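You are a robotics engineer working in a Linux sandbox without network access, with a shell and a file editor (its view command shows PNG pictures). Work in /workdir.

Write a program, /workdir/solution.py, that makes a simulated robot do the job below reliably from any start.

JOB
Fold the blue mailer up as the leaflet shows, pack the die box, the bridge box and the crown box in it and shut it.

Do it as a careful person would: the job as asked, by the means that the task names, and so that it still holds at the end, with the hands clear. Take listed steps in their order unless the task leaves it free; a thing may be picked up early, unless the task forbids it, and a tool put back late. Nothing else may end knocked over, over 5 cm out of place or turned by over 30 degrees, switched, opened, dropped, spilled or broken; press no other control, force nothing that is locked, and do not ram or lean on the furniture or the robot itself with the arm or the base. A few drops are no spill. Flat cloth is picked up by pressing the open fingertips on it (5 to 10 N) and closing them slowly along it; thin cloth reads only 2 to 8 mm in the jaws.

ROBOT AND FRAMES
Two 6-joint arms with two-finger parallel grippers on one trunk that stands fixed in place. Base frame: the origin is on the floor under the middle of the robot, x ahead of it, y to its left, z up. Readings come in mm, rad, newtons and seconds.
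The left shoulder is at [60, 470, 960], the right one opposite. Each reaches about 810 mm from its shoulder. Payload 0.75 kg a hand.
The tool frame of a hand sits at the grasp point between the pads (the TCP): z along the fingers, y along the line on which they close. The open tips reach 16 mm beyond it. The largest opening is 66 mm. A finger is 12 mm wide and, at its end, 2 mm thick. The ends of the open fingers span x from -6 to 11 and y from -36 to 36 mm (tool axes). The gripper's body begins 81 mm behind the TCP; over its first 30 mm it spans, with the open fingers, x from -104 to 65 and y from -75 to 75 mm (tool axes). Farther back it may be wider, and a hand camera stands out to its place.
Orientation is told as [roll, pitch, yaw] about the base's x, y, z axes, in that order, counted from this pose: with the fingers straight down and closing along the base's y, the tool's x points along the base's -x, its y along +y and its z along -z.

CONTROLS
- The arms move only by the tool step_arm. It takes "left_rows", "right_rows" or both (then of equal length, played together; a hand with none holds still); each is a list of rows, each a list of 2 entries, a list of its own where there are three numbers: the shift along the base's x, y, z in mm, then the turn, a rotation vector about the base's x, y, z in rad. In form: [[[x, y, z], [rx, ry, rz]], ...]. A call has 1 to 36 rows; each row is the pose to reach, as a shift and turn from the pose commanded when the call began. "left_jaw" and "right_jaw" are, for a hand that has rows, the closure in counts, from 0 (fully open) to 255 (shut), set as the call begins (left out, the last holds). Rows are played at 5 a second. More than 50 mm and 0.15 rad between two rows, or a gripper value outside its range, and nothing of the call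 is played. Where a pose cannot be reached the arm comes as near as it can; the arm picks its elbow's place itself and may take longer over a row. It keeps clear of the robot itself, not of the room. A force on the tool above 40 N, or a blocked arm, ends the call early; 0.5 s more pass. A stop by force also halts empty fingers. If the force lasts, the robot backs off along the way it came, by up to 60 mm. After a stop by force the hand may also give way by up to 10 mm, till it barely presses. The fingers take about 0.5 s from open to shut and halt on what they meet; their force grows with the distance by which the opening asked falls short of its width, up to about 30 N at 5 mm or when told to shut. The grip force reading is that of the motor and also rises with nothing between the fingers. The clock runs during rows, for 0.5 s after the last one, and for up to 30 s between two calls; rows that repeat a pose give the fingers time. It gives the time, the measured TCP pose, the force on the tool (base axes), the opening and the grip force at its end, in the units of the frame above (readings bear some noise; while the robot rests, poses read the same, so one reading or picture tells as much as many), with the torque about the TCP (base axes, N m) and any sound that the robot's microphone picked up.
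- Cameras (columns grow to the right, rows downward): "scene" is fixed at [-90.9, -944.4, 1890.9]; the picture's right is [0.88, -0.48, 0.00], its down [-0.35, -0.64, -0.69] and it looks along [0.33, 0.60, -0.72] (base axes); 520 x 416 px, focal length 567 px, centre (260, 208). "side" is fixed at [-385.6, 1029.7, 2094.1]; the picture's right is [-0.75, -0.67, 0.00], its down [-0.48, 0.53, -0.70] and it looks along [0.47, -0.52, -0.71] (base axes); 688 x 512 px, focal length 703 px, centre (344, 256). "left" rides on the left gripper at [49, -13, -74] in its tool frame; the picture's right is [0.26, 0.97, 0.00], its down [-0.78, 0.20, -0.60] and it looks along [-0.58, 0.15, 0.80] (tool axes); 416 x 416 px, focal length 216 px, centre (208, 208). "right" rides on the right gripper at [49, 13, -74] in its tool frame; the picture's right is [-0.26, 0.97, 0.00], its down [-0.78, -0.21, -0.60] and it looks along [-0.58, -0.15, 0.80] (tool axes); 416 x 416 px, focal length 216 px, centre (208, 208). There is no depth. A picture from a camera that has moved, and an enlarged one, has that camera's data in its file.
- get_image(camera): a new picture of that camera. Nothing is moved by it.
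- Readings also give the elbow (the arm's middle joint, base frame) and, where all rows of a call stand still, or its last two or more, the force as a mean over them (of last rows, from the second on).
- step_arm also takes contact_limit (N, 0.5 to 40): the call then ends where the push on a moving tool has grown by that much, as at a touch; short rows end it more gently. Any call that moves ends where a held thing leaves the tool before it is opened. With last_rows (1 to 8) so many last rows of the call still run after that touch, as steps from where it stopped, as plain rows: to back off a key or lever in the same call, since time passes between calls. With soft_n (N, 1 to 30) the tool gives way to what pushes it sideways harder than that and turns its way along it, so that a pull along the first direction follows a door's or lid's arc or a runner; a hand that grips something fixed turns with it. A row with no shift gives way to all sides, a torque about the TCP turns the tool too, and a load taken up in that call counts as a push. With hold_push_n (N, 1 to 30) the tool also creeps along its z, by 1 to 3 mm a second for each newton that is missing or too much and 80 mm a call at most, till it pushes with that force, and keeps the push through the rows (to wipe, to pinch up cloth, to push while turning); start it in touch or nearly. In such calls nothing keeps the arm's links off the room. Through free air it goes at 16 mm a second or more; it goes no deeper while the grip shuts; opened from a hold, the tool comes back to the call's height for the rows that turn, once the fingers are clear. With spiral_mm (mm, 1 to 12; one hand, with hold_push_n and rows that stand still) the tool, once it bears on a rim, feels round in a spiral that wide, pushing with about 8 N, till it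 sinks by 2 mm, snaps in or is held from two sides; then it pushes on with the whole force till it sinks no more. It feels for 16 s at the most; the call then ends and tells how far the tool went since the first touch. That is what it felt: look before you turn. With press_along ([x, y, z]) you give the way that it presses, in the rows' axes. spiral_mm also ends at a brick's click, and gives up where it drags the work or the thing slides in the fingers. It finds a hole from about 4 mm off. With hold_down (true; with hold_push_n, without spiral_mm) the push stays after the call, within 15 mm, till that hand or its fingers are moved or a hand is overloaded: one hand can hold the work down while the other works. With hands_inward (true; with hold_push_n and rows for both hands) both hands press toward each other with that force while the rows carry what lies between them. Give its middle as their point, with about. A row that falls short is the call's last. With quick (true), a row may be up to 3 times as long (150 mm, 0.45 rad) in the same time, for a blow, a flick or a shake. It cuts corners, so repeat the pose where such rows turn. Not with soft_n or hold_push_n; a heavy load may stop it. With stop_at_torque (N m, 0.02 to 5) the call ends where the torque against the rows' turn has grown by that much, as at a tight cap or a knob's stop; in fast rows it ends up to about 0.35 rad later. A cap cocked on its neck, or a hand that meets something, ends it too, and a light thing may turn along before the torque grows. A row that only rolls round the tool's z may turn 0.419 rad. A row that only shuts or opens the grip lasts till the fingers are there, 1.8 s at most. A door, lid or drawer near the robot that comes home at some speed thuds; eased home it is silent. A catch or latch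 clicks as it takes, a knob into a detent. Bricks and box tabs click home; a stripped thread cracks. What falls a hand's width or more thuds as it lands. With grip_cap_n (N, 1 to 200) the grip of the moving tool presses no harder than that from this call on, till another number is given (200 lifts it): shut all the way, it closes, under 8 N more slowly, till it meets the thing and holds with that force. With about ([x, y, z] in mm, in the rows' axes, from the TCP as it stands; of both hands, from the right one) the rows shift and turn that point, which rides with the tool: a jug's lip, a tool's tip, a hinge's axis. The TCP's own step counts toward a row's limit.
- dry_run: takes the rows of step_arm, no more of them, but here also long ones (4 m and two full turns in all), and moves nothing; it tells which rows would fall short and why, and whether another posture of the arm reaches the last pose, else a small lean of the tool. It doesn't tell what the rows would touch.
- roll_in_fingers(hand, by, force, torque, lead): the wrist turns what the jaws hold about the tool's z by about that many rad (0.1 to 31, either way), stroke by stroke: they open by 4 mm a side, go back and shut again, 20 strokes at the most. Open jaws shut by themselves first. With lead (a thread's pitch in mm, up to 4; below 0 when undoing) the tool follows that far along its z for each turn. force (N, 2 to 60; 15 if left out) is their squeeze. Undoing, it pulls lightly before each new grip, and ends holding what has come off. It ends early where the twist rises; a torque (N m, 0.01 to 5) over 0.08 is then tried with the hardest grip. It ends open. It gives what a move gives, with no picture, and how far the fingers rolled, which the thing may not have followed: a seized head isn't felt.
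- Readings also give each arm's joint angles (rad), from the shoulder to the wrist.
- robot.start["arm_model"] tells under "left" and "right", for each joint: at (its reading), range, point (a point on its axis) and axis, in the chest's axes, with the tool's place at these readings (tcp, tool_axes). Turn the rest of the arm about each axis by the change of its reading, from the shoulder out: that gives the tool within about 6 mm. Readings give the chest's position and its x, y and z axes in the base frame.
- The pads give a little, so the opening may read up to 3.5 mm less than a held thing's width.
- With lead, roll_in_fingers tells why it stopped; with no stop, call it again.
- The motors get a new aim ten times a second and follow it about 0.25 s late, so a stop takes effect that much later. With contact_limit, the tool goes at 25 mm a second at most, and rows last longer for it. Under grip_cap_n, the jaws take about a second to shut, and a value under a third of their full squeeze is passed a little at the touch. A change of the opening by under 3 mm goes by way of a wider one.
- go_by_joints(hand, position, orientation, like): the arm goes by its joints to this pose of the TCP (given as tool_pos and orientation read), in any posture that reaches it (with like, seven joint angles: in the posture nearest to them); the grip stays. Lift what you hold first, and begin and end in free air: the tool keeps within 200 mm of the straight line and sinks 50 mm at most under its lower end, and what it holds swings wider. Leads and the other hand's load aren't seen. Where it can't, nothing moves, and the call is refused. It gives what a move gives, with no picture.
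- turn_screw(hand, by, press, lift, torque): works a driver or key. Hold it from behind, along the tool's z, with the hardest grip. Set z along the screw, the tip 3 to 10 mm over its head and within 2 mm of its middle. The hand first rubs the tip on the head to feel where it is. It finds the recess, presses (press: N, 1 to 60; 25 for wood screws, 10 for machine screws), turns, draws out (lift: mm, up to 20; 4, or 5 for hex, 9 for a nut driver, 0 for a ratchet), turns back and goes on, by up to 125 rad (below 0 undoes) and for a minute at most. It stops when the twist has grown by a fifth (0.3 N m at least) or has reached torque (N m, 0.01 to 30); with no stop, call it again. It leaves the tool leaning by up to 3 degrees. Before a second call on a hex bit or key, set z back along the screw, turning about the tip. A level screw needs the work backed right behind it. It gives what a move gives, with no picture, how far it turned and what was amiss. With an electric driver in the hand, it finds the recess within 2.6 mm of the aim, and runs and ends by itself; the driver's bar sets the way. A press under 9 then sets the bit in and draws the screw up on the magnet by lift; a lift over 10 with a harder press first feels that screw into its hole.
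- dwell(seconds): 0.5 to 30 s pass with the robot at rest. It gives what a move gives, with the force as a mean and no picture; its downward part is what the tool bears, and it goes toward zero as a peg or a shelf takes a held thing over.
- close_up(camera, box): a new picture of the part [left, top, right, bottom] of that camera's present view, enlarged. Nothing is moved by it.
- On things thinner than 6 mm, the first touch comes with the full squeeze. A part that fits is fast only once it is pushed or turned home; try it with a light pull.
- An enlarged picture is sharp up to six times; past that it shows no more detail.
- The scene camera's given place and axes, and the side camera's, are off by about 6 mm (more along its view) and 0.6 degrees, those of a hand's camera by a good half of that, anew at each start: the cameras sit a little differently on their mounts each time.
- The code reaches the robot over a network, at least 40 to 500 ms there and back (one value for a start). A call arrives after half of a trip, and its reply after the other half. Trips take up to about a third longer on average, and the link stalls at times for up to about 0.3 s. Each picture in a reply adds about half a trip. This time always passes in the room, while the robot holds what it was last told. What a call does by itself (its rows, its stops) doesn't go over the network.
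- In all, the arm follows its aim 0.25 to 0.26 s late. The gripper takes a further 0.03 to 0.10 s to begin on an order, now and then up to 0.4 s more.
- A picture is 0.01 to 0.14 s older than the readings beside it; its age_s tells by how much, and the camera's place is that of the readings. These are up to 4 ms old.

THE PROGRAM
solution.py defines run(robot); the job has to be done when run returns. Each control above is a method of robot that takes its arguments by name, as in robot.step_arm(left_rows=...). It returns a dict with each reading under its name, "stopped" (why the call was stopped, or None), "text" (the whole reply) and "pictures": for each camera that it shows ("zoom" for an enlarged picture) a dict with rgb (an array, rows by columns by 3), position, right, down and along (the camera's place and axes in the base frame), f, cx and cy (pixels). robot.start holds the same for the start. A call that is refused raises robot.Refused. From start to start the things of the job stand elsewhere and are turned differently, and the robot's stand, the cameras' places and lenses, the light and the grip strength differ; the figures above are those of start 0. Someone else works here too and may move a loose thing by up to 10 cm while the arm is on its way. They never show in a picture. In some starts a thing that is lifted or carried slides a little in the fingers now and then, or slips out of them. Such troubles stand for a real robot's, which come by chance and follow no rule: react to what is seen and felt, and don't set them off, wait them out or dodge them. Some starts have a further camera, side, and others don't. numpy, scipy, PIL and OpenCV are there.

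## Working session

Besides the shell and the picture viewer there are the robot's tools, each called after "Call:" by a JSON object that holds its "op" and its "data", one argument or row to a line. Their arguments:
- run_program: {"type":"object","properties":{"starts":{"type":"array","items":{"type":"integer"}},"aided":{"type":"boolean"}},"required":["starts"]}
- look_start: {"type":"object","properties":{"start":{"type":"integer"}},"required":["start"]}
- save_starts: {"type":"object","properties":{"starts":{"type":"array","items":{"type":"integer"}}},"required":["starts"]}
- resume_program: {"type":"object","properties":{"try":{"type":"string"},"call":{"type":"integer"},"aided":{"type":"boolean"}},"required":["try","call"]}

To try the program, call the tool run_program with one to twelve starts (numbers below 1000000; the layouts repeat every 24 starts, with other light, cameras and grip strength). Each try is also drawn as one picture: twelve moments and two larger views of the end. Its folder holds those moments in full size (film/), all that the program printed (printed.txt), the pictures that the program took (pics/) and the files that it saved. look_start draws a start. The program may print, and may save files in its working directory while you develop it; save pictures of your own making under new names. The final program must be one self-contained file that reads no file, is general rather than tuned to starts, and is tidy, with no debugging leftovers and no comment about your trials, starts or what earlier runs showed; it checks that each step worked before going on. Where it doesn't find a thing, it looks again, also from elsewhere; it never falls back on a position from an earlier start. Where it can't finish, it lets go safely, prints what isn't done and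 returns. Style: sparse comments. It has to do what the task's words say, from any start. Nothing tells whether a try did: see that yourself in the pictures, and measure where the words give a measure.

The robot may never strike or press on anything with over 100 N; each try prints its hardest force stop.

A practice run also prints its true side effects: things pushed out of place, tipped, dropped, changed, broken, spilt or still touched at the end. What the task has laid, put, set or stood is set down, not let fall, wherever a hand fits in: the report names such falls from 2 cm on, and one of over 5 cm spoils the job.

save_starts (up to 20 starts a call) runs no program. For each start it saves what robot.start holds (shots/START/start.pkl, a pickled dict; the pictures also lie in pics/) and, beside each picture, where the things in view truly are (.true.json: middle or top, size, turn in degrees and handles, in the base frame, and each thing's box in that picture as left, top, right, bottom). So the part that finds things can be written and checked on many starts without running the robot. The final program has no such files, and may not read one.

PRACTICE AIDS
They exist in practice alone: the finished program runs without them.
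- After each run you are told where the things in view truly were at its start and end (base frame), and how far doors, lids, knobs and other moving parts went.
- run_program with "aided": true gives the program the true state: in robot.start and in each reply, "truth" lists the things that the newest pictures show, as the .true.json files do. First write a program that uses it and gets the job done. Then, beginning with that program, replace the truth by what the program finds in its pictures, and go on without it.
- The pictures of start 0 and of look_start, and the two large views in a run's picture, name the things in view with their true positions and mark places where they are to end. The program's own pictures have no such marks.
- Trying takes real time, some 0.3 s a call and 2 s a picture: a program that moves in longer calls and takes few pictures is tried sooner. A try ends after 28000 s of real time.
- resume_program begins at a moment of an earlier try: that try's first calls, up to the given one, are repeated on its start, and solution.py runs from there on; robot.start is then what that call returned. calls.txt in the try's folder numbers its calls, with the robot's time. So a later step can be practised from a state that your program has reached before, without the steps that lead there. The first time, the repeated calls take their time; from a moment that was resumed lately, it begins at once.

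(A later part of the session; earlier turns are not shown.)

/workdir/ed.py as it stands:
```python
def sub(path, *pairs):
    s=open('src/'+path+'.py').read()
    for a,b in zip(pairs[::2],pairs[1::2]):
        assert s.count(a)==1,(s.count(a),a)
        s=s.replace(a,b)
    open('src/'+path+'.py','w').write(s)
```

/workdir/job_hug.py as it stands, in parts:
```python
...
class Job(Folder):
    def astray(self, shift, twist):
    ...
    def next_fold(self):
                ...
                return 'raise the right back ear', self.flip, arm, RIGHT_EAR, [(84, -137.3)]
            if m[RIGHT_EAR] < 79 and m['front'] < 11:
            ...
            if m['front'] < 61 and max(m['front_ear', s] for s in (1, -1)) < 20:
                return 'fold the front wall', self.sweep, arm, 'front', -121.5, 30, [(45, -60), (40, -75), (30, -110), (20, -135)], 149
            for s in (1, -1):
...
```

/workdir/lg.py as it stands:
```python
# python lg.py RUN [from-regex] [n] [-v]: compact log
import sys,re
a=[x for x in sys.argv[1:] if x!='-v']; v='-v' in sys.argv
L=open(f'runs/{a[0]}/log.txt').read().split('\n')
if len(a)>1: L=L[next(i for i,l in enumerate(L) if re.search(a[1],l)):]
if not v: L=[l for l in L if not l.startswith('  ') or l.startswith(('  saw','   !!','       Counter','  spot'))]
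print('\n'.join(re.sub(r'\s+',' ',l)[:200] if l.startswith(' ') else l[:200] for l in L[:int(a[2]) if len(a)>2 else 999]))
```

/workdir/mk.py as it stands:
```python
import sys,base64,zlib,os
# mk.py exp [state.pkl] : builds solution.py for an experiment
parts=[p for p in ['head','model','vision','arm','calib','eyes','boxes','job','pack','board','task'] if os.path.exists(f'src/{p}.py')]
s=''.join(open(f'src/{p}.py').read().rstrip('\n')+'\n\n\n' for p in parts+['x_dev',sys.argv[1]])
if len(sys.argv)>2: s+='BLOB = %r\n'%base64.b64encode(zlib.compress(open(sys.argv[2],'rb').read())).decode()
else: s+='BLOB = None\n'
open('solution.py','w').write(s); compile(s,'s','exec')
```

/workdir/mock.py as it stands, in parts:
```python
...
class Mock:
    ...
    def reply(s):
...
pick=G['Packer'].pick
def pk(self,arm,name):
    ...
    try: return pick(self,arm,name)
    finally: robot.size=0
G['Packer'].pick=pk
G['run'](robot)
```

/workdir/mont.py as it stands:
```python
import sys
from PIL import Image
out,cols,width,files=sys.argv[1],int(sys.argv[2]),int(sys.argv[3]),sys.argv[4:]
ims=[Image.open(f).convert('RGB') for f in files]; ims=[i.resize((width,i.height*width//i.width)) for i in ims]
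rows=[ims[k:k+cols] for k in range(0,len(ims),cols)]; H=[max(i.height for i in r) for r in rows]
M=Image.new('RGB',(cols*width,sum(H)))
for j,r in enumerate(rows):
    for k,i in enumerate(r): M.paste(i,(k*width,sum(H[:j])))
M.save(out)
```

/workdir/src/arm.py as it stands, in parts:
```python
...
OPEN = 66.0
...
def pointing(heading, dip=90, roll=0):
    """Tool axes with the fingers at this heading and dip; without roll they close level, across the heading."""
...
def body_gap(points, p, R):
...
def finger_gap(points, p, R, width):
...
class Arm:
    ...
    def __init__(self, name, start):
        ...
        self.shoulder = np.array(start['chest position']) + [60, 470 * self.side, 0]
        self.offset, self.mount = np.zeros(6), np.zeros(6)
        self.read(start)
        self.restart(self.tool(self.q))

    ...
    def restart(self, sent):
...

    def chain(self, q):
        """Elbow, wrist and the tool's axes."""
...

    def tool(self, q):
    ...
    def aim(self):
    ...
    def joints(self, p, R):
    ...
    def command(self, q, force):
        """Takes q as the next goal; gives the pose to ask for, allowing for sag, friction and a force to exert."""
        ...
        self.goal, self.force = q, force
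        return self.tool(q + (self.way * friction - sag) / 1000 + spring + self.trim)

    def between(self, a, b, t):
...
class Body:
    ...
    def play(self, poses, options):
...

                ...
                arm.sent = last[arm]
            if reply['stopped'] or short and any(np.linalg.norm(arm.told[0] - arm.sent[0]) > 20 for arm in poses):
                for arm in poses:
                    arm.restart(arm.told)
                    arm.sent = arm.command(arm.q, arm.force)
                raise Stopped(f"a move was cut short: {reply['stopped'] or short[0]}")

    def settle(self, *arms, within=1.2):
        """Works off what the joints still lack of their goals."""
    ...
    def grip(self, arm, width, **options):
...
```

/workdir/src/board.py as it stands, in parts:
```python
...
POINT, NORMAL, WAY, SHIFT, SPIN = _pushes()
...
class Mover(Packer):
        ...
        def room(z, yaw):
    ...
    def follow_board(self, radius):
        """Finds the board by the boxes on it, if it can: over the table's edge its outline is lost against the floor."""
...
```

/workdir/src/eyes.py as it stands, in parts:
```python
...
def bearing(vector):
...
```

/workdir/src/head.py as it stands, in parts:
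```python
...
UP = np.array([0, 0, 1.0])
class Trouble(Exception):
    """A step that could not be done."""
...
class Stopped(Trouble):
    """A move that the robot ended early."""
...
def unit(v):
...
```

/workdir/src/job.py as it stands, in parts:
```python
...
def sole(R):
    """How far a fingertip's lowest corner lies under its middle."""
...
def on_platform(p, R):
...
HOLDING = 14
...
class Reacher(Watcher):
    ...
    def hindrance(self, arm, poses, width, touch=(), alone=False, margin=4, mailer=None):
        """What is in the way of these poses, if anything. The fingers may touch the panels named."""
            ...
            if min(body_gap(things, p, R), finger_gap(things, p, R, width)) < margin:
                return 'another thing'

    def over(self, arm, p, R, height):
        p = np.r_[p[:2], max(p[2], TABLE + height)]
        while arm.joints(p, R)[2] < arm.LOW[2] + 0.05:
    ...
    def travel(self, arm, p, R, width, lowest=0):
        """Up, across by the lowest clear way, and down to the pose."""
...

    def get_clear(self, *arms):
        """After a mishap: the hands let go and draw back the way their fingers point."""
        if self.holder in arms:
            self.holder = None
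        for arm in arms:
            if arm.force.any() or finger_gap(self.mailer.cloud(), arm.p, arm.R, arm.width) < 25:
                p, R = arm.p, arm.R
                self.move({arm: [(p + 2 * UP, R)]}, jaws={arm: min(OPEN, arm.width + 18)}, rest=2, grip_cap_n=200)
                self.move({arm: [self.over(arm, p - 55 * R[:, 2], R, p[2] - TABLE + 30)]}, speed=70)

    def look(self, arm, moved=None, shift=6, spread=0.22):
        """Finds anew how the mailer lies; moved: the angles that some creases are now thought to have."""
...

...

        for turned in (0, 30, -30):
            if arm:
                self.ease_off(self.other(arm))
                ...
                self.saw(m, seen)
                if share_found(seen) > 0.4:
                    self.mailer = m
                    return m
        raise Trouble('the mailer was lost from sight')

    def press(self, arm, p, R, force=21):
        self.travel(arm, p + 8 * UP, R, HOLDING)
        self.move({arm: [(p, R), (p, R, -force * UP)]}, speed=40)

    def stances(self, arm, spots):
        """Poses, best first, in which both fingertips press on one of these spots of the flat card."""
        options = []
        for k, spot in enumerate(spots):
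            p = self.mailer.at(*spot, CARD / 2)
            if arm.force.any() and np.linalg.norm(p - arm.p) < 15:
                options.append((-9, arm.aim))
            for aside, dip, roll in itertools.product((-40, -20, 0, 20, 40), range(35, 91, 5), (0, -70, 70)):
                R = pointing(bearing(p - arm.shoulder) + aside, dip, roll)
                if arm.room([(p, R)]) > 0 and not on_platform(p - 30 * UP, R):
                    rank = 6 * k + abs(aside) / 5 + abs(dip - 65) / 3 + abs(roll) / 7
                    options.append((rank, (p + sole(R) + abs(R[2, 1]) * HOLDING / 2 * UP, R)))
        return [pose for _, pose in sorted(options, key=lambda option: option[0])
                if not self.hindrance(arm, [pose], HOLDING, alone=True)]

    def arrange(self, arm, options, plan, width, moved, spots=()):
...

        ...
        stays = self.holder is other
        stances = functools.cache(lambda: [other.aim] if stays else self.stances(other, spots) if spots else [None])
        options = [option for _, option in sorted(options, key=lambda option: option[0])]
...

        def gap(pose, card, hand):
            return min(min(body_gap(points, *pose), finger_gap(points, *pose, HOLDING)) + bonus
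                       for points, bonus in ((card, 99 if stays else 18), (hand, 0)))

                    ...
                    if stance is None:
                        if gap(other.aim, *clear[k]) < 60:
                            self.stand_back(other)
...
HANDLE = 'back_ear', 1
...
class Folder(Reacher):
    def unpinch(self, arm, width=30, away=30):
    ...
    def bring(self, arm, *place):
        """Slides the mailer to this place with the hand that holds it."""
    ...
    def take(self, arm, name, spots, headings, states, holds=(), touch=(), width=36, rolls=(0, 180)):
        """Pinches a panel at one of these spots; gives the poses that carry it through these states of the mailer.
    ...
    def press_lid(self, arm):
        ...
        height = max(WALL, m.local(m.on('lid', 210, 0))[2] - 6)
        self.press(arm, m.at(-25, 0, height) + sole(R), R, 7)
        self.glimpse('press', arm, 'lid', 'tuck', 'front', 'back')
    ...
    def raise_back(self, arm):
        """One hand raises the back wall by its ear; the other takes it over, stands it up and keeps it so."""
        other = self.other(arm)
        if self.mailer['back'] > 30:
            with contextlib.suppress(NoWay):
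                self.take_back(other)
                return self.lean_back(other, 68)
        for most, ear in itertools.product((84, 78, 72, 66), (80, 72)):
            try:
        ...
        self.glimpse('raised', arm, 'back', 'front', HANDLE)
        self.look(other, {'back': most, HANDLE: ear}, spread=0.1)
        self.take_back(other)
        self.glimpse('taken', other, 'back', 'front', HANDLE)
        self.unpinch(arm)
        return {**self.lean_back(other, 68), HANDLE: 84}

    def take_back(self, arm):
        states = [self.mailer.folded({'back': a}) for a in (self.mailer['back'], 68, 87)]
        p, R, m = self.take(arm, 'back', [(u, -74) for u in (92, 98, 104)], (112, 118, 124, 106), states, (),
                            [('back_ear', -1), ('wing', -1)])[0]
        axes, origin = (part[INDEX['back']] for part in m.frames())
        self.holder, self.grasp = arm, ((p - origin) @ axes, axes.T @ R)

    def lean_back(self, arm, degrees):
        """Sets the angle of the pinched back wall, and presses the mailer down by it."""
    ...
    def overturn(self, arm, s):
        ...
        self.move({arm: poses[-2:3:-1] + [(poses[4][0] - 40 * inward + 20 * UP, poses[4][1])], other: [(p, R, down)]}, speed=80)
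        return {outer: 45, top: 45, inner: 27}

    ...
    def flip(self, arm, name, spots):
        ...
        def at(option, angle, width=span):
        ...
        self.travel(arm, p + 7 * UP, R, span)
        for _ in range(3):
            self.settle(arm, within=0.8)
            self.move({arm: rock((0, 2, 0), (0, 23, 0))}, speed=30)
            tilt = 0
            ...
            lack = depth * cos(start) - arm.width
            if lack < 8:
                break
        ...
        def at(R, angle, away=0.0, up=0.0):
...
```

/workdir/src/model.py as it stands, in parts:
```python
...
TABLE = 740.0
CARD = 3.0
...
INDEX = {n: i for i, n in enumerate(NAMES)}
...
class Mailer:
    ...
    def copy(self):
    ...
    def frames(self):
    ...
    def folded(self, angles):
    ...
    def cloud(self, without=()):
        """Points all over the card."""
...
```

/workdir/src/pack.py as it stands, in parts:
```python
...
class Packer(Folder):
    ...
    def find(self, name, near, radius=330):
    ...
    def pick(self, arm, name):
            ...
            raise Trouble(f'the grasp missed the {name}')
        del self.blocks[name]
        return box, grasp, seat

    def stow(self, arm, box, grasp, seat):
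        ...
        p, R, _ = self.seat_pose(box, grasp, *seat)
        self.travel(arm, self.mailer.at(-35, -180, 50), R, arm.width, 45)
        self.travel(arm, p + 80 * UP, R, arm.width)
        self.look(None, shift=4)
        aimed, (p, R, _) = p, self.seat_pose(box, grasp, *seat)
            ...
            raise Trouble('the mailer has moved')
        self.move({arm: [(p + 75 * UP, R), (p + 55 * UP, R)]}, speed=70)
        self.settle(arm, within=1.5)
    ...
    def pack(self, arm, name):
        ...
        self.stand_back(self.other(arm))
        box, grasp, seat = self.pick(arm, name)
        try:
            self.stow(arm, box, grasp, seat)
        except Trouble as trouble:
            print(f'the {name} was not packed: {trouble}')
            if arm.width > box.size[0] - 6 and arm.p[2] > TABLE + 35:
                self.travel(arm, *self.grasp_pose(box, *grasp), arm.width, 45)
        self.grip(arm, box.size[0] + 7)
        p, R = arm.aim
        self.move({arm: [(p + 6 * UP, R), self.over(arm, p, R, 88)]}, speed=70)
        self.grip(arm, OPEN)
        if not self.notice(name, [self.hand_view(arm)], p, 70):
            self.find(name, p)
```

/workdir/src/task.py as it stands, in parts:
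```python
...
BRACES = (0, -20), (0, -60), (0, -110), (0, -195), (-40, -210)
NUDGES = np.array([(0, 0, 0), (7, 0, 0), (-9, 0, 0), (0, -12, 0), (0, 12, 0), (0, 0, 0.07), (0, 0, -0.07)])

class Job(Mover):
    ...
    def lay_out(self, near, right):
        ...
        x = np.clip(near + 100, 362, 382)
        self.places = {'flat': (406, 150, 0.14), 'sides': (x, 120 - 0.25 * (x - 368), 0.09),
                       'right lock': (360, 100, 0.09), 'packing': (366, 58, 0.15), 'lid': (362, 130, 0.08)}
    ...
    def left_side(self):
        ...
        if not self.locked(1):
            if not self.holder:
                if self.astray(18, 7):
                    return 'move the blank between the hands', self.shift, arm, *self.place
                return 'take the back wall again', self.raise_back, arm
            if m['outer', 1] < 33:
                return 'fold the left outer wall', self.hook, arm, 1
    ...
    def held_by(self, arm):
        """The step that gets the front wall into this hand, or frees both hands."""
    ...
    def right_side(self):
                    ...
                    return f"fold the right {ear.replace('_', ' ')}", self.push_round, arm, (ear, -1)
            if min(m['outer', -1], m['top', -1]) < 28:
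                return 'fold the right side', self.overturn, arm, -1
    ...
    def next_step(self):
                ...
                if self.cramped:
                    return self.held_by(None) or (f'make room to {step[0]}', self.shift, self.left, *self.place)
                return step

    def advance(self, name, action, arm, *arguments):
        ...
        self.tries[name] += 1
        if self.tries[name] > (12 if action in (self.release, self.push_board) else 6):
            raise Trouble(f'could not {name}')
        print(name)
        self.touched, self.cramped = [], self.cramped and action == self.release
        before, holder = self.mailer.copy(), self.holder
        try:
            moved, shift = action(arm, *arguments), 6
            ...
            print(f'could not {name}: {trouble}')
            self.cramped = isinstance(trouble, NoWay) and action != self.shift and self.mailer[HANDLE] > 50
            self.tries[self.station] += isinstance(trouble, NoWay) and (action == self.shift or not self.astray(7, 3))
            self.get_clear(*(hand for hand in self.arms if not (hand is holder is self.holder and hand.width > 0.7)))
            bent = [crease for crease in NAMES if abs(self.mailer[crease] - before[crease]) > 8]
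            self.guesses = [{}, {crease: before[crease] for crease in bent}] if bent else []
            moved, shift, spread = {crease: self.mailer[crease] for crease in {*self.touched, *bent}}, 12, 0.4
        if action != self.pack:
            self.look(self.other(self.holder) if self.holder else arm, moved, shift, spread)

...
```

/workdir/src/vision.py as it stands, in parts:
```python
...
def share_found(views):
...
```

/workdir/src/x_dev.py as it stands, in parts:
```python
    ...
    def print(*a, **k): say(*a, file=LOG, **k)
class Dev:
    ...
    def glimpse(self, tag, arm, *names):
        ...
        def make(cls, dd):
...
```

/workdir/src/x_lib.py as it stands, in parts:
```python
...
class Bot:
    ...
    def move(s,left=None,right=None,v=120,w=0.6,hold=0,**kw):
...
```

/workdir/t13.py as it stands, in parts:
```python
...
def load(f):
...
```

```bash
cd /workdir; cp -r src src_ctx19; cat src/head.py | head -24; sed -n 288,304p src/job.py; cat > ed3.py <<'E'
from ed import sub
sub('arm',
"""        self.offset, self.mount = np.zeros(6), np.zeros(6)
""", """        self.offset, self.mount, self.load = np.zeros(6), np.zeros(6), None
        self.limits = np.delete(start['arm_model'][name]['range'], 2, 0).T + [[0.004], [-0.004]]
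""",
"""        return self.tool(q + (self.way * friction - sag) / 1000 + spring + self.trim)
""", """        return self.tool(np.clip(q + (self.way * friction - sag) / 1000 + spring + self.trim, *self.limits))
""",
"""            if reply['stopped'] or short and any(np.linalg.norm(arm.told[0] - arm.sent[0]) > 20 for arm in poses):
                for arm in poses:
                    arm.restart(arm.told)
                    arm.sent = arm.command(arm.q, arm.force)
                raise Stopped(f"a move was cut short: {reply['stopped'] or short[0]}")
""", """            if reply['stopped']:
                self.recover(poses)
                raise Stopped(f"a move was cut short: {reply['stopped']}")
            for arm in poses:
                if short and np.linalg.norm(arm.p - arm.aim[0]) > 20 and np.linalg.norm(arm.told[0] - arm.sent[0]) > 20:
                    arm.slacken()
                    raise Stopped(f'a move was cut short: {short[0]}')

    def recover(self, moving):
        \"\"\"A stop takes the push off both hands; one that was only holding the work gets it back.\"\"\"
        holding = {arm: [(*arm.aim, arm.force)] for arm in self.arms if arm not in moving and arm.force.any()}
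        for arm in self.arms:
            arm.slacken()
        if holding:
            self.move(holding, speed=40)
""",
"""    def chain(self, q):""", """    def slacken(self):
        self.restart(self.told)
        self.sent = self.command(self.q, self.force)

    def chain(self, q):""")
sub('job',
"""                return 'another thing'
""", """                return 'another thing'
            if arm.load is not None and KDTree(arm.load).query((np.vstack([card, things]) - p) @ R)[0].min() < margin + 3:
                return 'the load'
""",
"""        for turned in (0, 30, -30):
            if arm:""", """        found = []
        for turned in (0, 30, -30):
            if arm:""",
"""                if share_found(seen) > 0.4:
                    self.mailer = m
                    return m
        raise Trouble('the mailer was lost from sight')
""", """                found.append((share_found(seen), m))
                share, best = max(found, key=lambda result: result[0])
                if share > (0.4 if len(found) < 6 else 0.25):
                    self.mailer = best
                    return best
        raise Trouble('the mailer was lost from sight')
""",
"""    def press(self, arm, p, R, force=21):
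        self.travel(arm, p + 8 * UP, R, HOLDING)
""", """    def press(self, arm, p, R, width, force=21):
        self.travel(arm, p + 8 * UP, R, width)
""",
"""        \"\"\"Poses, best first, in which both fingertips press on one of these spots of the flat card.\"\"\"
        options = []
        for k, spot in enumerate(spots):
            p = self.mailer.at(*spot, CARD / 2)
            if arm.force.any() and np.linalg.norm(p - arm.p) < 15:
                options.append((-9, arm.aim))
            for aside, dip, roll in itertools.product((-40, -20, 0, 20, 40), range(35, 91, 5), (0, -70, 70)):
                R = pointing(bearing(p - arm.shoulder) + aside, dip, roll)
                if arm.room([(p, R)]) > 0 and not on_platform(p - 30 * UP, R):
                    rank = 6 * k + abs(aside) / 5 + abs(dip - 65) / 3 + abs(roll) / 7
                    options.append((rank, (p + sole(R) + abs(R[2, 1]) * HOLDING / 2 * UP, R)))
        return [pose for _, pose in sorted(options, key=lambda option: option[0])
                if not self.hindrance(arm, [pose], HOLDING, alone=True)]
""", """        \"\"\"Poses with their openings, best first, in which the fingertips press on one of these spots of the flat card.

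        A spot may name an opening: fingers wide apart keep the card from turning.\"\"\"
        options = []
        for k, (u, v, *wide) in enumerate(spots):
            p, width = self.mailer.at(u, v, CARD / 2), wide[0] if wide else HOLDING
            if arm.force.any() and np.linalg.norm(p - arm.p) < 15:
                options.append((-9, (*arm.aim, arm.width)))
            for aside, dip, roll in itertools.product((-40, -20, 0, 20, 40), range(35, 91, 5), (0,) if wide else (0, -70, 70)):
                R = pointing(bearing(p - arm.shoulder) + aside, dip, roll)
                if arm.room([(p, R)]) > 0 and not on_platform(p - 30 * UP, R):
                    weak = arm.joints(p - 30 * UP, R)[1] > arm.HIGH[1]
                    rank = 6 * k + abs(aside) / 5 + abs(dip - 65) / 3 + abs(roll) / 7 + 12 * weak
                    options.append((rank, (p + sole(R) + abs(R[2, 1]) * width / 2 * UP, R, width)))
        return [(p, R, width) for _, (p, R, width) in sorted(options, key=lambda option: option[0])
                if not self.hindrance(arm, [(p, R)], width, alone=True)]
""",
"[other.aim] if stays else", "[(*other.aim, HOLDING)] if stays else",
"""        def gap(pose, card, hand):
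            return min(min(body_gap(points, *pose), finger_gap(points, *pose, HOLDING)) + bonus
""", """        def gap(stance, card, hand):
            return min(min(body_gap(points, *stance[:2]), finger_gap(points, *stance)) + bonus
""",
"if gap(other.aim, *clear[k]) < 60:", "if gap((*other.aim, HOLDING), *clear[k]) < 60:",
"+ sole(R), R, 7)", "+ sole(R), R, HOLDING, 7)",
"""        \"\"\"One hand raises the back wall by its ear; the other takes it over, stands it up and keeps it so.\"\"\"
        other = self.other(arm)
        if self.mailer['back'] > 30:
            with contextlib.suppress(NoWay):
                self.take_back(other)
                return self.lean_back(other, 68)
""", """        \"\"\"Raises the back wall by its ear. From now on the lid's weight would tip the blank, so it stays in a hand.\"\"\"
""",
"""        self.look(other, {'back': most, HANDLE: ear}, spread=0.1)
        self.take_back(other)
        self.glimpse('taken', other, 'back', 'front', HANDLE)
        self.unpinch(arm)
        return {**self.lean_back(other, 68), HANDLE: 84}

    def take_back(self, arm):
        states = [self.mailer.folded({'back': a}) for a in (self.mailer['back'], 68, 87)]
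        p, R, m = self.take(arm, 'back', [(u, -74) for u in (92, 98, 104)], (112, 118, 124, 106), states, (),
                            [('back_ear', -1), ('wing', -1)])[0]
        axes, origin = (part[INDEX['back']] for part in m.frames())
        self.holder, self.grasp = arm, ((p - origin) @ axes, axes.T @ R)
""", """        self.guesses = [{'back': most, HANDLE: ear}]
        return self.guesses[0]

    def take_back(self, arm):
        \"\"\"Pinches the raised back wall; the hand that held it brings it nearer if need be, and then lets go.\"\"\"
        m, giver = self.mailer, self.holder
        states = [m.folded({'back': a}) for a in (m['back'], 68, 87)]
        try:
            p, R, m = self.take(arm, 'back', [(u, -74) for u in (92, 98, 104)], (112, 118, 124, 106), states, (),
                                [('back_ear', -1), ('wing', -1)])[0]
        except NoWay:
            if not giver:
                raise
            return self.bring(giver, *(m.p + 8 * unit(arm.shoulder - m.p))[:2], m.yaw)
        axes, origin = (part[INDEX['back']] for part in m.frames())
        self.holder, self.grasp = arm, ((p - origin) @ axes, axes.T @ R)
        self.glimpse('taken', arm, 'back', 'front', HANDLE)
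        if giver:
            self.unpinch(giver)
        return {**self.lean_back(arm, 68), HANDLE: 84}
""",
"return {outer: 45, top: 45, inner: 27}", "return {outer: 44, top: 46, inner: 25}",
"""        for _ in range(3):
            self.settle(arm, within=0.8)
""", """        for allowed in (3.2 + start, 4 + start, 8, 8):
            self.settle(arm, within=0.8)
""",
"if lack < 8:", "if lack < np.clip(allowed, 3.2, 8):")
sub('pack',
"""        del self.blocks[name]
""", """        del self.blocks[name]
        arm.load = (np.vstack([box.top, box.top - box.size[2] * UP]) - p) @ R
""",
"""self.travel(arm, self.mailer.at(-35, -180, 50), R, arm.width, 45)
        self.travel(arm, p + 80 * UP, R, arm.width)
""", """self.travel(arm, self.mailer.at(-35, -180, p[2] - TABLE + 45), R, arm.width, 45)
        self.travel(arm, p + 84 * UP, R, arm.width, p[2] - TABLE + 75)
""",
"[(p + 75 * UP, R), (p + 55 * UP, R)]", "[(p + 78 * UP, R), (p + 55 * UP, R)]",
"""        box, grasp, seat = self.pick(arm, name)
        try:""", """        box, grasp, seat = self.pick(arm, name)
        moved = None
        try:""",
"""            print(f'the {name} was not packed: {trouble}')
""", """            print(f'the {name} was not packed: {trouble}')
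            moved = {}
""",
"""        self.grip(arm, box.size[0] + 7)
        p, R = arm.aim
""", """        finally:
            arm.load = None
        self.grip(arm, box.size[0] + 7)
        p, R = arm.aim
""",
"""            self.find(name, p)
""", """            self.find(name, p)
        return moved
""")
sub('task',
"'flat': (406, 150, 0.14)", "'flat': (411, 150, 0.14)",
"""-121.5, 30, [(45, -60), (40, -75), (30, -110), (20, -135)], 149""", """-121.5, 30, WIDE_BRACES, 149""",
"NUDGES = np", "WIDE_BRACES = (25, -110, 50), (22, -135, 56), (22, -150, 56), (20, -175, 56), (20, -135)\nNUDGES = np",
"""            if not self.holder:
                if self.astray(18, 7):
                    return 'move the blank between the hands', self.shift, arm, *self.place
                return 'take the back wall again', self.raise_back, arm
""", """            if not self.holder and self.astray(18, 7):
                return 'move the blank between the hands', self.shift, arm, *self.place
            if self.holder is not self.right:
                return 'take the back wall into the right hand', self.take_back, self.right
""",
"if min(m['outer', -1], m['top', -1]) < 28:", "if m['top', -1] < 24 or m['outer', -1] + m['top', -1] < 56:",
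"""                    return self.held_by(None) or (f'make room to {step[0]}', self.shift, self.left, *self.place)
""", """                    return f'make room to {step[0]}', self.bring if self.holder else self.shift, self.holder or self.left, *self.place
""",
"""        if self.tries[name] > (12 if action in (self.release, self.push_board) else 6):
""", """        slides = action in (self.shift, self.bring)
        if self.tries[name] > (14 if slides or action in (self.release, self.push_board) else 8):
""",
"""        self.touched, self.cramped = [], self.cramped and action == self.release
        before, holder = self.mailer.copy(), self.holder
""", """        self.touched, self.cramped = [], False
        before, holder = self.mailer.copy(), self.holder
        hold = holder and (*holder.aim, holder.force)
""",
"""isinstance(trouble, NoWay) and action != self.shift and self.mailer[HANDLE] > 50
            self.tries[self.station] += isinstance(trouble, NoWay) and (action == self.shift or not self.astray(7, 3))
            self.get_clear(*(hand for hand in self.arms if not (hand is holder is self.holder and hand.width > 0.7)))
""", """isinstance(trouble, NoWay) and not slides and self.mailer[HANDLE] > 50
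            self.tries[self.station] += isinstance(trouble, NoWay) and (slides or not self.astray(7, 3))
            for hand in self.arms:
                with contextlib.suppress(Trouble):
                    if hand is not self.holder or hand.width < 0.7:
                        self.get_clear(hand)
                    elif hand is holder and isinstance(trouble, Stopped):
                        self.move({hand: [hold]}, speed=40)
""",
"        if action != self.pack:\n", "        if moved is not None:\n")
sub('job', """    def get_clear(self, *arms):
        \"\"\"After a mishap: the hands let go and draw back the way their fingers point.\"\"\"
        if self.holder in arms:
            self.holder = None
        for arm in arms:
            if arm.force.any() or finger_gap(self.mailer.cloud(), arm.p, arm.R, arm.width) < 25:
                p, R = arm.p, arm.R
                self.move({arm: [(p + 2 * UP, R)]}, jaws={arm: min(OPEN, arm.width + 18)}, rest=2, grip_cap_n=200)
                self.move({arm: [self.over(arm, p - 55 * R[:, 2], R, p[2] - TABLE + 30)]}, speed=70)
""", """    def get_clear(self, arm):
        \"\"\"After a mishap: the hand lets go and draws back the way its fingers point.\"\"\"
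        if arm is self.holder:
            self.holder = None
        if arm.force.any() or finger_gap(self.mailer.cloud(), arm.p, arm.R, arm.width) < 25:
            p, R = arm.p, arm.R
            with contextlib.suppress(Stopped):
                self.move({arm: [(p + 2 * UP, R)]}, jaws={arm: min(OPEN, arm.width + 18)}, rest=2, grip_cap_n=200)
            self.move({arm: [self.over(arm, p - 55 * R[:, 2], R, p[2] - TABLE + 30)]}, speed=70)
""")
E
python ed3.py; grep -n "get_clear\|return" src/board.py; grep -n "get_clear\|\.press(" src/{eyes,calib,board,pack,task}.py; cat mock.py | head -70
```

```text
import collections
import contextlib
import copy
import functools
import itertools

import cv2
import numpy as np
from scipy.optimize import least_squares
from scipy.spatial.distance import cdist
from scipy.spatial.transform import Rotation

UP = np.array([0, 0, 1.0])


class Trouble(Exception):
    """A step that could not be done."""


class NoWay(Trouble):
    """A step for which no clear poses were found."""


class Stopped(Trouble):
        self.settle(arm, within=2)
        self.grip(arm, 0)
        if arm.width < 0.7:
            raise Trouble(f'the pinch missed the {name}')
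        return [(*pose, m) for pose, m in zip(poses, states)]

    def carry(self, arm, steps, speed=80):
        self.move({arm: [(p, R) for p, R, _ in steps]}, speed=speed)
        self.mailer = steps[-1][2].copy()
        self.probe_all(arm, self.mailer)

    def between(self, start, end, steps):
        """States of the mailer on the way from some crease angles to others."""
        return [self.mailer.folded({name: start.get(name, self.mailer[name]) * (1 - t) + end[name] * t for name in end})
                for t in np.linspace(0, 1, steps + 1)]

    def slide(self, m, x, y, yaw):
4:    return p[..., 0] + 1j * p[..., 1]
8:    return np.array([z.real, z.imag, 0])
29:    return point, normal, way, shift, spin.real
43:    return lambda z: distance[np.clip(z.imag / 2 + 250.5, 0, 499).astype(int), np.clip(z.real / 2 + 0.5, 0, 499).astype(int)]
47:    return z[..., None] + np.exp(1j * yaw)[..., None] * RIM
53:        return np.minimum(z.real - self.near, z.imag - self.right_edge)
62:        return reached & (self.inland(z) > 9)
72:            return np.minimum(np.minimum(gap(edge) - 6, leaflet).min(-1), self.inland(z) - 36)
91:            kept = order[np.sort(np.unique(cells, axis=0, return_index=True)[1])[:200]]
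93:        return list(dict.fromkeys(push for _, push in sorted(found)))
109:                return arm, poses
136:        return [box for name, box in self.blocks.items() if name in BOXES and self.blocks['board'].gap(box.p[None]) < 0]
146:            return self.find('board', self.blocks['board'].p, radius)
154:                return self.blocks['board']
159:        return np.maximum(0, abs(z - flat(self.home.p)) - 18) + np.maximum(0, np.degrees(abs(yaw - self.home.yaw)) - 10)
172:            return total
173:        return fault
src/task.py:216:                        self.get_clear(hand)
src/task.py:242:                self.get_clear(arm)
# kinematic mock: python mock.py  -> runs solution.py with a perfect robot; reports limits, keep-outs, hand clearances
import numpy as np, pickle, sys, os, io, contextlib
src=open('solution.py').read(); G={'__name__':'sol'}; exec(compile(src,'solution.py','exec'),G)
from scipy.spatial.transform import Rotation
turn=G['turn']; TD=G['TOOL_DOWN']
def hand_points(w):
    P=[]
    for s in (1,-1):
        for z in (0,10,20,35,50,68):
            for x in (-1,0,1):
                for y in (w/2+.1*z, w/2+2.2+.43*z): P.append((x*(5+.345*z),s*y,-z))
    for y in np.linspace(-78,78,7):
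        for x in (-22,22):
            for z in (97,127): P.append((x,y,-z))
    for y in (-20,20):
        for z in (82,110): P.append((62,y,-z))
        for z in (116,161):
            for x in (-58,-108): P.append((x,y,-z))
    for z in (160,200,240):
        for x in (-30,30):
            for y in (-30,30): P.append((x,y,-z))
    return np.array(P,float)
class Mock:
    class Refused(Exception): pass
    def __init__(s): s.start=pickle.load(open('shots/22/start.pkl','rb')); s.t=0; s.b=None; s.cmd={}; s.w={'left':66,'right':66}; s.said=set(); s.forced={}
    def warn(s,k,m):
        key=(k,s.b.calls)
        if key not in s.said: s.said.add(key); print('   MOCK call',s.b.calls+1,m)
    def q(s,arm,pose):
        return arm.joints(pose[0]+pose[1]@G['TIP'],pose[1])+arm.offset
    def check(s):
        pts={}
        for a in s.b.arms:
            q=a.goal if a.force.any() or s.forced.get(a.name) else s.q(a,s.cmd.get(a.name,a.sent)); p,R=a.pose(q); pts[a]=P=p+hand_points(s.w[a.name])@R.T
            if (q<a.LOW-.04).any() or (q>a.HIGH+.04).any(): s.warn('lim'+a.name,f'{a.name} joint limit {q.round(2)}')
            pr,Rr=a.tool(q); Pr=pr+(hand_points(66)+G['TIP'])@Rr.T
            if ((Pr[:,0]<205)&(Pr[:,2]<848)).any(): s.warn('plat'+a.name,f'{a.name} platform {p.round()}')
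            n=len(hand_points(0))-(7*4+12+12)
            if P[n:,2].min()<742: s.warn('tab'+a.name,f'{a.name} body on table {P[n:,2].min():.0f}')
            m=s.b.mailer; Rs,ps=m.frames()
            for i,name in enumerate(G['NAMES']):
                l=(P[n:]-ps[i])@Rs[i]
                if ((abs(l[:,2])<5)&G['_inside'](i,l[:,:2],5)).any(): s.warn('hit'+a.name+str(name),f'{a.name} body near {name}')
        d=np.linalg.norm(pts[s.b.left][:,None]-pts[s.b.right],axis=2).min()
        if d<22: s.warn('hands',f'hands {d:.0f} apart')
    def reply(s):
        r={'stopped':None,'text':'','t':s.t}
        for a in s.b.arms:
            q=s.q(a,s.cmd.get(a.name,a.sent)) if s.raw.get(a.name) else a.goal; k=-a.side; p,R=a.tool(q)
            r.update({a.name+'_joint angles':np.insert(q*[k,1,1,k,1,k],2,0),a.name+'_grip_width':s.w[a.name],a.name+'_tool_pos':p,a.name+'_orientation':Rotation.from_matrix(R@TD).as_euler('xyz'),a.name+'_ft_force':np.zeros(3),a.name+'_ft_torque':np.zeros(3),a.name+'_grasp_force':0})
        return r
    def step_arm(s,**k):
        s.raw={}; base={a.name:a.sent for a in s.b.arms}
        for n in s.w:
            if k.get('grip_cap_n',200)==14 and n+'_jaw' in k: s.w[n]=15+float(np.interp(k[n+'_jaw'],[0,40,80,160,200,240,255],[66,56,45,25,14,4,1.8]))
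            elif k.get(n+'_jaw')==255 and getattr(s,'size',0) and s.w[n]>60: s.w[n]=s.size-1; s.size=0
            elif n+'_jaw' in k: s.w[n]=float(np.interp(k[n+"_jaw"],[0,40,80,160,200,240,255],[66,56,45,25,14,4,1.8]))
        for i in range(max(len(k.get(n+'_rows',[])) for n in s.w)):
            for n in s.w:
                if n+'_rows' in k: d,r=k[n+'_rows'][i]; s.cmd[n]=(base[n][0]+d,turn(r)@base[n][1])
            s.check(); s.t+=.2
        s.forced={a.name:a.force.any() for a in s.b.arms}; s.t+=.8; return s.reply()
    def go_by_joints(s,hand,position,orientation,like):
        s.cmd[hand]=(np.array(position),Rotation.from_euler('xyz',orientation).as_matrix()@TD); s.raw={hand:1}; s.t+=3; return s.reply()
    def get_image(s,camera): return {}
    def dwell(s,seconds): s.raw={}; s.t+=seconds; return s.reply()
robot=Mock()
restore=G['Dev'].restore
def r2(self,rb,blob):
    restore(self,rb,blob); robot.b=self; robot.w={a.name:a.width for a in self.arms}; return self
```

```bash
cd /workdir; sed -n 138,200p src/board.py; cat mockall.py | head -50; cat src/e49.py
```

```text
    def note_board(self, pivot, shift, spin):
        for block in self.riders() + [self.blocks['board']]:
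            self.blocks[block.name] = Block(block.name, pivot + shift + turn(spin * UP) @ (block.p - pivot), block.yaw + spin)

    def follow_board(self, radius):
        """Finds the board by the boxes on it, if it can: over the table's edge its outline is lost against the floor."""
        riders, seen = self.riders(), {}
        if len(riders) < 2:
            return self.find('board', self.blocks['board'].p, radius)
        for k, views in enumerate(self.sights(self.blocks['board'].p)):
            seen.update({box: found for box in riders if (found := spot(box.name, views, box.p, radius))})
            if k and len(seen) > 1:
                old, new = (flat(np.array([box.p for box in boxes])) for boxes in (seen, seen.values()))
                spin = np.angle(((new - new.mean()) * (old - old.mean()).conj()).sum())
                self.note_board(level(old.mean()), level(new.mean() - old.mean()), spin)
                self.spotted(self.blocks['board'])
                return self.blocks['board']
        raise Trouble('the boxes on the board were not found')

    def displaced(self, z, yaw):
        """By how much the board is farther from where it was found than it should end."""
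        return np.maximum(0, abs(z - flat(self.home.p)) - 18) + np.maximum(0, np.degrees(abs(yaw - self.home.yaw)) - 10)

    def awkward(self, blanks):
        """A measure of how much the board hinders these blanks, or keeps its boxes from the right hand."""
        board, gap, shoulder = self.blocks['board'], clearance(*blanks), flat(self.right.shoulder)
        seats = [flat((self.blocks[name].p - board.p) @ board.R) for name in BOXES if name in self.blocks]

        def fault(z, yaw):
            total = np.maximum(0, 14 - gap(rim(z, yaw)).min(-1))
            for seat in seats:
                away = (z - shoulder) * np.exp(-1j * yaw) + seat
                wrist = np.hypot(np.maximum(0, abs(away.real) - 15), np.maximum(0, abs(away.imag) - 125))
                total = total + np.maximum(0, wrist - 585) / 2
            return total
        return fault
import sys
src_=open('mock.py').read().replace("G['run'](robot)\n","").replace("G['run'](robot)","")
exec(src_); L_=pickle.load(open('layouts.pkl','rb'))
import base64,zlib
BLOB=base64.b64encode(zlib.compress(open('runs/105_start0/state_cal.pkl','rb').read()))
for s in [int(a) for a in sys.argv[1:]] or range(24):
    robot.__init__(); b=G['X'].__new__(G['X']).restore(robot,BLOB); l=L_[s]; b.peek=lambda *a,**k:0
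    for a in b.arms: a.offset=a.offset*float(os.environ.get('OFF',0)); a.restart(a.tool(a.q))
    b.mailer=G['Mailer'](*l['mailer'][:2],np.radians(l['mailer'][2]))
    b.blocks={k:G['Block'](k,(*c,740 if k=='board' else 745),np.radians(y)) for k,(c,y) in l['blocks'].items()}
    buf=io.StringIO()
    with contextlib.redirect_stdout(buf):
        try:
            b.lay_out(*l['bounds'][::2]); exec(os.environ.get('X','')); b.work(); res='ok'
        except Exception as e:
            res=repr(e)
            if not isinstance(e,G['Trouble']): import traceback; traceback.print_exc()
    t=buf.getvalue(); open(f'mock{s}.txt','w').write(t)
    last='';w={}
    for line in t.split('\n'):
        if line[:1].isalpha(): last=line
        if 'MOCK' in line: w.setdefault(last[:28],set()).add(' '.join(line.split()[3:7])[:30])
    [w.pop(k,0) for k in ('shut the lid','lock the left side','lock the right side','bring the mailer to the boxe')]
    print(s,res,round(robot.t),{k:n for k,n in b.tries.items() if (n>1 or 'board' in k) and 'inner' not in k and 'let go' not in k and 'steady' not in k},{k:list(v)[:2] for k,v in w.items()},flush=True)
class X(Dev, Job): pass
def run(robot):
    import traceback, time
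    b = X(robot) if BLOB is None else X.__new__(X).restore(robot, BLOB)
    try:
        if BLOB is None: b.prepare()
        b.work(); say('DONE', b.calls, round(time.process_time()), {k: n for k, n in b.tries.items() if n > 1})
    except Exception as e:
        print(traceback.format_exc()); say('FAILED', b.calls, repr(e), {k: n for k, n in b.tries.items() if n > 1})
    b.finish()
```

```bash
cd /workdir; sed -n 110,134p src/board.py; cat > ed3.py <<'E'
from ed import sub
sub('job', "KDTree(arm.load).query((np.vstack([card, things]) - p) @ R)[0].min() < margin + 3", "cdist(p + arm.load @ R.T, np.vstack([card, things])).min() < margin + 3")
sub('x_dev', "        self.fixed = {k: make(View, v)", """        for a in self.arms: a.load = None; a.limits = np.delete(robot.start['arm_model'][a.name]['range'], 2, 0).T + [[0.004], [-0.004]] if 'arm_model' in robot.start else a.limits
        self.fixed = {k: make(View, v)""")
E
python ed3.py; python -c "
import pickle
s=pickle.load(open('shots/0/start.pkl','rb'));print(s['arm_model']['left']['range'])"
```

```text
    def push_board(self, _, fault):
        """Slides the board, with what stands on it, by one push."""
        for push in self.routes(fault)[:60]:
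            if found := self.pusher(push):
                break
        else:
            raise Trouble('the board cannot be pushed')
        arm, ((before, R), (touch, _), (end, _)) = found
        board, force = self.blocks['board'], 1.5 * unit(end - touch)
        self.travel(self.other(arm), *self.parking(self.other(arm)), OPEN)
        self.travel(arm, before + 9 * UP, R, 0, 50)
        self.settle(arm)
        self.move({arm: [(before, R, -UP)]}, speed=30)
        self.done.add('board moved')
        for p in np.linspace(touch, end, 2 + int(abs(WAY[push]) / 35))[1:]:
            self.move({arm: [(p, R, force - UP)]}, speed=45)
            self.settle(arm, within=4)
            self.glimpse('push', arm)
        self.move({arm: [(arm.p - 6 * force + 4 * UP, R), self.over(arm, end - 10 * force, R, 70)]}, speed=70)
        self.travel(arm, *self.parking(arm), OPEN)
        print('   push', arm.name, POINT[push], np.round(WAY[push]), 'from', board.p[:2], np.degrees(board.yaw).round(), 'expect', (board.p + board.R @ level(SHIFT[push]))[:2], np.degrees(board.yaw + SPIN[push]).round())
        self.note_board(board.p, board.R @ level(SHIFT[push]), SPIN[push])
        self.follow_board(35 + abs(WAY[push]) / 2)

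[[-3.05433, 3.05433], [-1.81514, 1.22173], [0.0, 0.0], [0.03491, 3.10669], [-3.05433, 3.05433], [-1.8326, 2.19911], [-3.05433, 3.05433]]
```

```bash
cd /workdir; python - <<'E'
from ed import sub
sub('board', "        self.follow_board(35 + abs(WAY[push]) / 2)\n", "        self.follow_board(35 + abs(WAY[push]) / 2)\n        return {}\n")
E
python mk.py e49; (python mockall.py 0 19 & python mockall.py 3 6; wait); grep -A2 "fold the front wall" mock3.txt mock19.txt | cut -c1-200; grep -A3 "take the back" mock0.txt | cut -c1-200; grep -h "grasp" mock19.txt
```

```text
0 ok 963 {'push the board aside': 2, 'press the left side home': 3, 'press the right side home': 3, 'push the board back': 2} {'fold the right back ear': ['hands 20 apart']}
3 ok 1048 {'push the board aside': 3, 'press the left side home': 3, 'press the right side home': 3, 'push the board back': 4} {'fold the right back ear': ['hands 20 apart']}
19 ok 1038 {'push the board aside': 3, 'press the left side home': 3, 'press the right side home': 3, 'push the board back': 3} {}
6 ok 992 {'push the board aside': 4, 'press the left side home': 3, 'press the right side home': 3, 'push the board back': 1} {'fold the right back ear': ['hands 20 apart'], 'pack the crown box': ['right platform [ 357.']}
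mock3.txt:fold the front wall
mock3.txt-     left z[0.17, 0.17, -0.97]>[0.17, 0.17, -0.97] x[-0.   1.   0.2] other at[  20.  -175.     3.6] z[0.21, 0.37, -0.91] x[-0.4 -0.8 -0.4] gap 37
mock3.txt-  look t 235
--
mock19.txt:fold the front wall
mock19.txt-     left z[0.17, 0.17, -0.97]>[0.17, 0.17, -0.97] x[-0.   1.   0.2] other at[  20.  -175.     3.6] z[0.21, 0.37, -0.91] x[-0.4 -0.8 -0.4] gap 37
mock19.txt-  look t 233
take the back wall into the right hand
     right z[-0.1, 0.88, -0.46]>[-0.02, 0.88, -0.47] x[-0.2 -0.5 -0.9] other at[35.5 90.4 46.9] z[0.67, -0.14, -0.73] x[ 0.7 -0.1  0.7] gap 105
     entry 30
  look t 330
   grasp (180, -36, 0) seat (32, 15) slant 16
   grasp (180, -12, 0) seat (4, 8) slant 11
   grasp (270, -16, 0) seat (16, 8) slant 8
```

```bash
cd /workdir; python lg.py 116_start43 'bounds' 34 -v | grep -v "^ saw\|resync" | cut -c1-200; grep -m1 "spot board" runs/116_start43/log.txt; sed -n 50,109p src/board.py
```

```text
 bounds 238.0 -166.0
push the board aside
 push #44 at[-129.2 -308.7 -0.8] e[ 2.5 -4.7 -0.3] F[-8. -9. 4.] w0.1 [468.0, -62.0, 742.0] -120.0
 push #48 at[-129.3 -329.1 0. ] e[-2.1 2. 0.6] F[-5. 3. 5.] w0.1 [478.0, -70.0, 742.0] -117.0
 push #50 at[-121.5 -360. 0.3] e[ 1.3 -1.8 0.8] F[ 9. 8. -3.] w0.1 [500.0, -86.0, 742.0] -113.0
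 push #52 at[-117.1 -388.9 0.3] e[ 1.2 -3.6 0.9] F[ 9. 7. -3.] w0.1 [518.0, -100.0, 742.0] -108.0
 push right (-24+120j) (-45-100j) from [448.6 -41.7] 58.0 expect [517.9 -85.3] 81.0
 spot board [521.1 -97.5 740. ] 71 e[3.1 2.5] -1 z742.0 tilt0
push the board aside
 !! 72 stopped in row 4 (right hand): the force on the tool passed its limit at 44 [array([3., 1., 0.]), array([ 6., 3., -2.])] []
could not push the board aside: a move was cut short: stopped in row 4 (right hand): the force on the tool passed its limit at 44 N (the readings are from after the stop); the commanded pose is now th
push the board aside
 push #86 at[ 10.9 -494.9 1.2] e[ 1.1 -3.3 0.1] F[ 2. -5. 8.] w0.1 [519.0, -80.0, 742.0] -103.0
 push #91 at[ 28.5 -466.6 1.6] e[-0.1 5. 0.5] F[11. 4. -1.] w0.2 [516.0, -50.0, 742.0] -97.0
 push #95 at[ 48.7 -454.8 0.6] e[ 1.2 -3.3 -0.5] F[ 5. -2. -2.] w0.1 [523.0, -35.0, 742.0] -93.0
 push #97 at[ 63.7 -431.7 1.6] e[-2.7 -0.2 0.5] F[-20. -8. 9.] w0.1 [522.0, -15.0, 742.0] -86.0
 push right (-42.5-40j) (110+0j) from [521.1 -97.5] 71.0 expect [537. -7.6] 95.0
 spot board [526.9 -12.2 740. ] 95 e[4.9 1.8] 1 z742.0 tilt0
push the board aside
 push #117 at[ 10.2 -347.7 3.1] e[0.4 0. 2.4] F[15. 10. -3.] w0.1 [539.0, -39.0, 742.0] -77.0
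 push #120 at[ 5.6 -383.4 1.5] e[-0.1 -2.6 0.8] F[-12. -3. 6.] w0.1 [554.0, -65.0, 742.0] -66.0
 push #122 at[ 2.3 -413.5 2.9] e[0.6 0.4 2.2] F[15. 9. -3.] w0.1 [567.0, -84.0, 742.0] -58.0
 push right (42.5+40j) (-98-21j) from [526.9 -12.2] 95.0 expect [566.2 -93.3] 112.0
 spot board [571. -80.9 740. ] 125 e[4. 3.1] 3 z742.0 tilt0
raise the left back ear
 excess 0.1 0
 shut #141 at[ 86.3 108.6 1.2] e[ 2.3 -1.7 0.9] F[-2. -0. 22.] w55.9 [337.0, 310.0, 742.0] 0.1
 half #143 at[83.1 98.5 10.2] e[-0.9 -8.1 -1.4] F[-3. 12. 25.] w54.8 [347.0, 299.0, 742.0] 20.4
  spot board [448.6 -41.7 740. ] 58  e[4.6 3.3] -0 z742.0 tilt0
class Mover(Packer):
    def inland(self, z):
        """How far places are from the table's near and right edges."""
        return np.minimum(z.real - self.near, z.imag - self.right_edge)

    def can_touch(self, z, normal, overhang):
        """Whether a hand gets to these places without leaning over the board by more than overhang degrees."""
        reached = False
        for arm in self.arms:
            back = flat(arm.shoulder) - z
            lean = np.interp(abs(back), (585, 640, 725), (0, 14, 40))
            reached = reached | (abs(back) < 725) & (lean * (back * normal.conj()).real < overhang * abs(back))
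        return reached & (self.inland(z) > 9)

    def routes(self, fault):
        """The first pushes of those series of up to three that best mend this fault of the board's place, best first."""
        board, gap = self.blocks['board'], clearance(self.mailer)
        overhang = 8 if self.riders() else 28

        def room(z, yaw):
            edge = rim(z, yaw)
            leaflet = np.maximum(682 - edge.real, np.minimum(-35 - edge.imag, 770 - edge.real))
            return np.minimum(np.minimum(gap(edge) - 6, leaflet).min(-1), self.inland(z) - 36)

        z, yaw, first, spent = np.array([flat(board.p)]), np.array([board.yaw]), None, np.zeros(1)
        least, found = min(0, room(z, yaw)[0]), []
        for _ in range(3):
            z, yaw = z[:, None, None], yaw[:, None, None]
            axes = np.exp(1j * yaw)
            touch, z, yaw = z + axes * POINT, z + axes * SHIFT, yaw + SPIN
            good = self.can_touch(touch, axes * NORMAL, overhang) & self.can_touch(touch + axes * WAY, axes * NORMAL, overhang)
            good &= gap(touch) > 22
            good[good] = room(z[good], yaw[good]) >= least
            before, *push = np.nonzero(good := np.logical_and.accumulate(good, -1))
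            z, yaw = z[good], yaw[good]
            first = np.column_stack(push) if first is None else first[before]
            spent = spent[before] + 5 + abs(WAY[tuple(push)]) / 30 + 8 * abs(SPIN[tuple(push)])
            cost = spent + fault(z, yaw)
            order = np.argsort(cost)
            found += [(cost[k], tuple(first[k])) for k in order[:400]]
            cells = np.round(np.column_stack([z.real / 20, z.imag / 20, yaw / 0.15])[order])
            kept = order[np.sort(np.unique(cells, axis=0, return_index=True)[1])[:200]]
            z, yaw, first, spent = z[kept], yaw[kept], first[kept], spent[kept]
        return list(dict.fromkeys(push for _, push in sorted(found)))

    def pusher(self, push):
        """An arm and the poses of its shut hand for this push: before the edge, at it, and at the end."""
        board = self.blocks['board']
        point, normal, way = (board.R @ level(z[push]) for z in (POINT, NORMAL, WAY))
        for dip, arm, aside, roll in itertools.product(range(85, 40, -5), self.arms[::-1], (0, 20, -20), (0, 45, -45, 90, -90)):
            R = pointing(bearing(board.p + point + way / 2 - arm.shoulder) + aside, dip, roll)
            p = board.p + point + sole(R) + 0.5 * UP
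            if arm.room([(p, R), (p + way, R)]) < 0.04:
                continue
            while finger_gap(board.top, p, R, 0) < 0.5:
                p = p - normal
            poses = [(p - 9 * normal, R), (p, R), (p + way, R)]
            if not (self.hindrance(arm, poses[:2], 0, ['board'], alone=True, margin=2)
                    or self.hindrance(arm, poses[2:], 0, list(self.blocks), alone=True)):
                return arm, poses
```

```bash
cd /workdir; sed -n 58,76p runs/116_start43/calls.txt | tr '\n' ';'; python lg.py 116_start43 'bounds' 20 | grep saw; ls shots/19/pics; python mont.py m.png 2 700 shots/19/pics/*scene.png shots/19/pics/*right.png
```

```text
 saw z0 #32 t50 [339.1 312.9] 24.5 e[2.1 2.9 0.5] 0.5 0.87
 saw z1 #64 t90 [339.2 312.9] 24.5 e[2.2 2.9 0.5] 0.5 0.86
 saw z2 #76 t107 [339.3 313. ] 24.5 e[2.3 3. 0.5] 0.5 0.86
 saw z3 #108 t147 [339.4 312.9] 24.5 e[2.4 2.9 0.5] 0.5 0.88
 saw z4 #133 t182 [339.4 312.8] 24.5 e[2.4 2.8 0.5] 0.5 0.86
 saw z5 #152 t216 [348. 304.9] 29.1 e[ 2. 2.9 -0.5] 0.1 0.89 lbe=24
 saw z6 #166 t246 [348.8 306. ] 29.1 e[ 2.8 3. -0.5] 0.1 0.85 lbe=87
 saw z7 #178 t268 [402.8 152.5] 7.9 e[ 2.8 3.5 -0.5] -0.1 0.89
000_left.json
000_left.png
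000_left.true.json
000_right.json
000_right.png
000_right.true.json
000_scene.json
000_scene.png
000_scene.true.json
000_side.json
000_side.png
000_side.true.json
```

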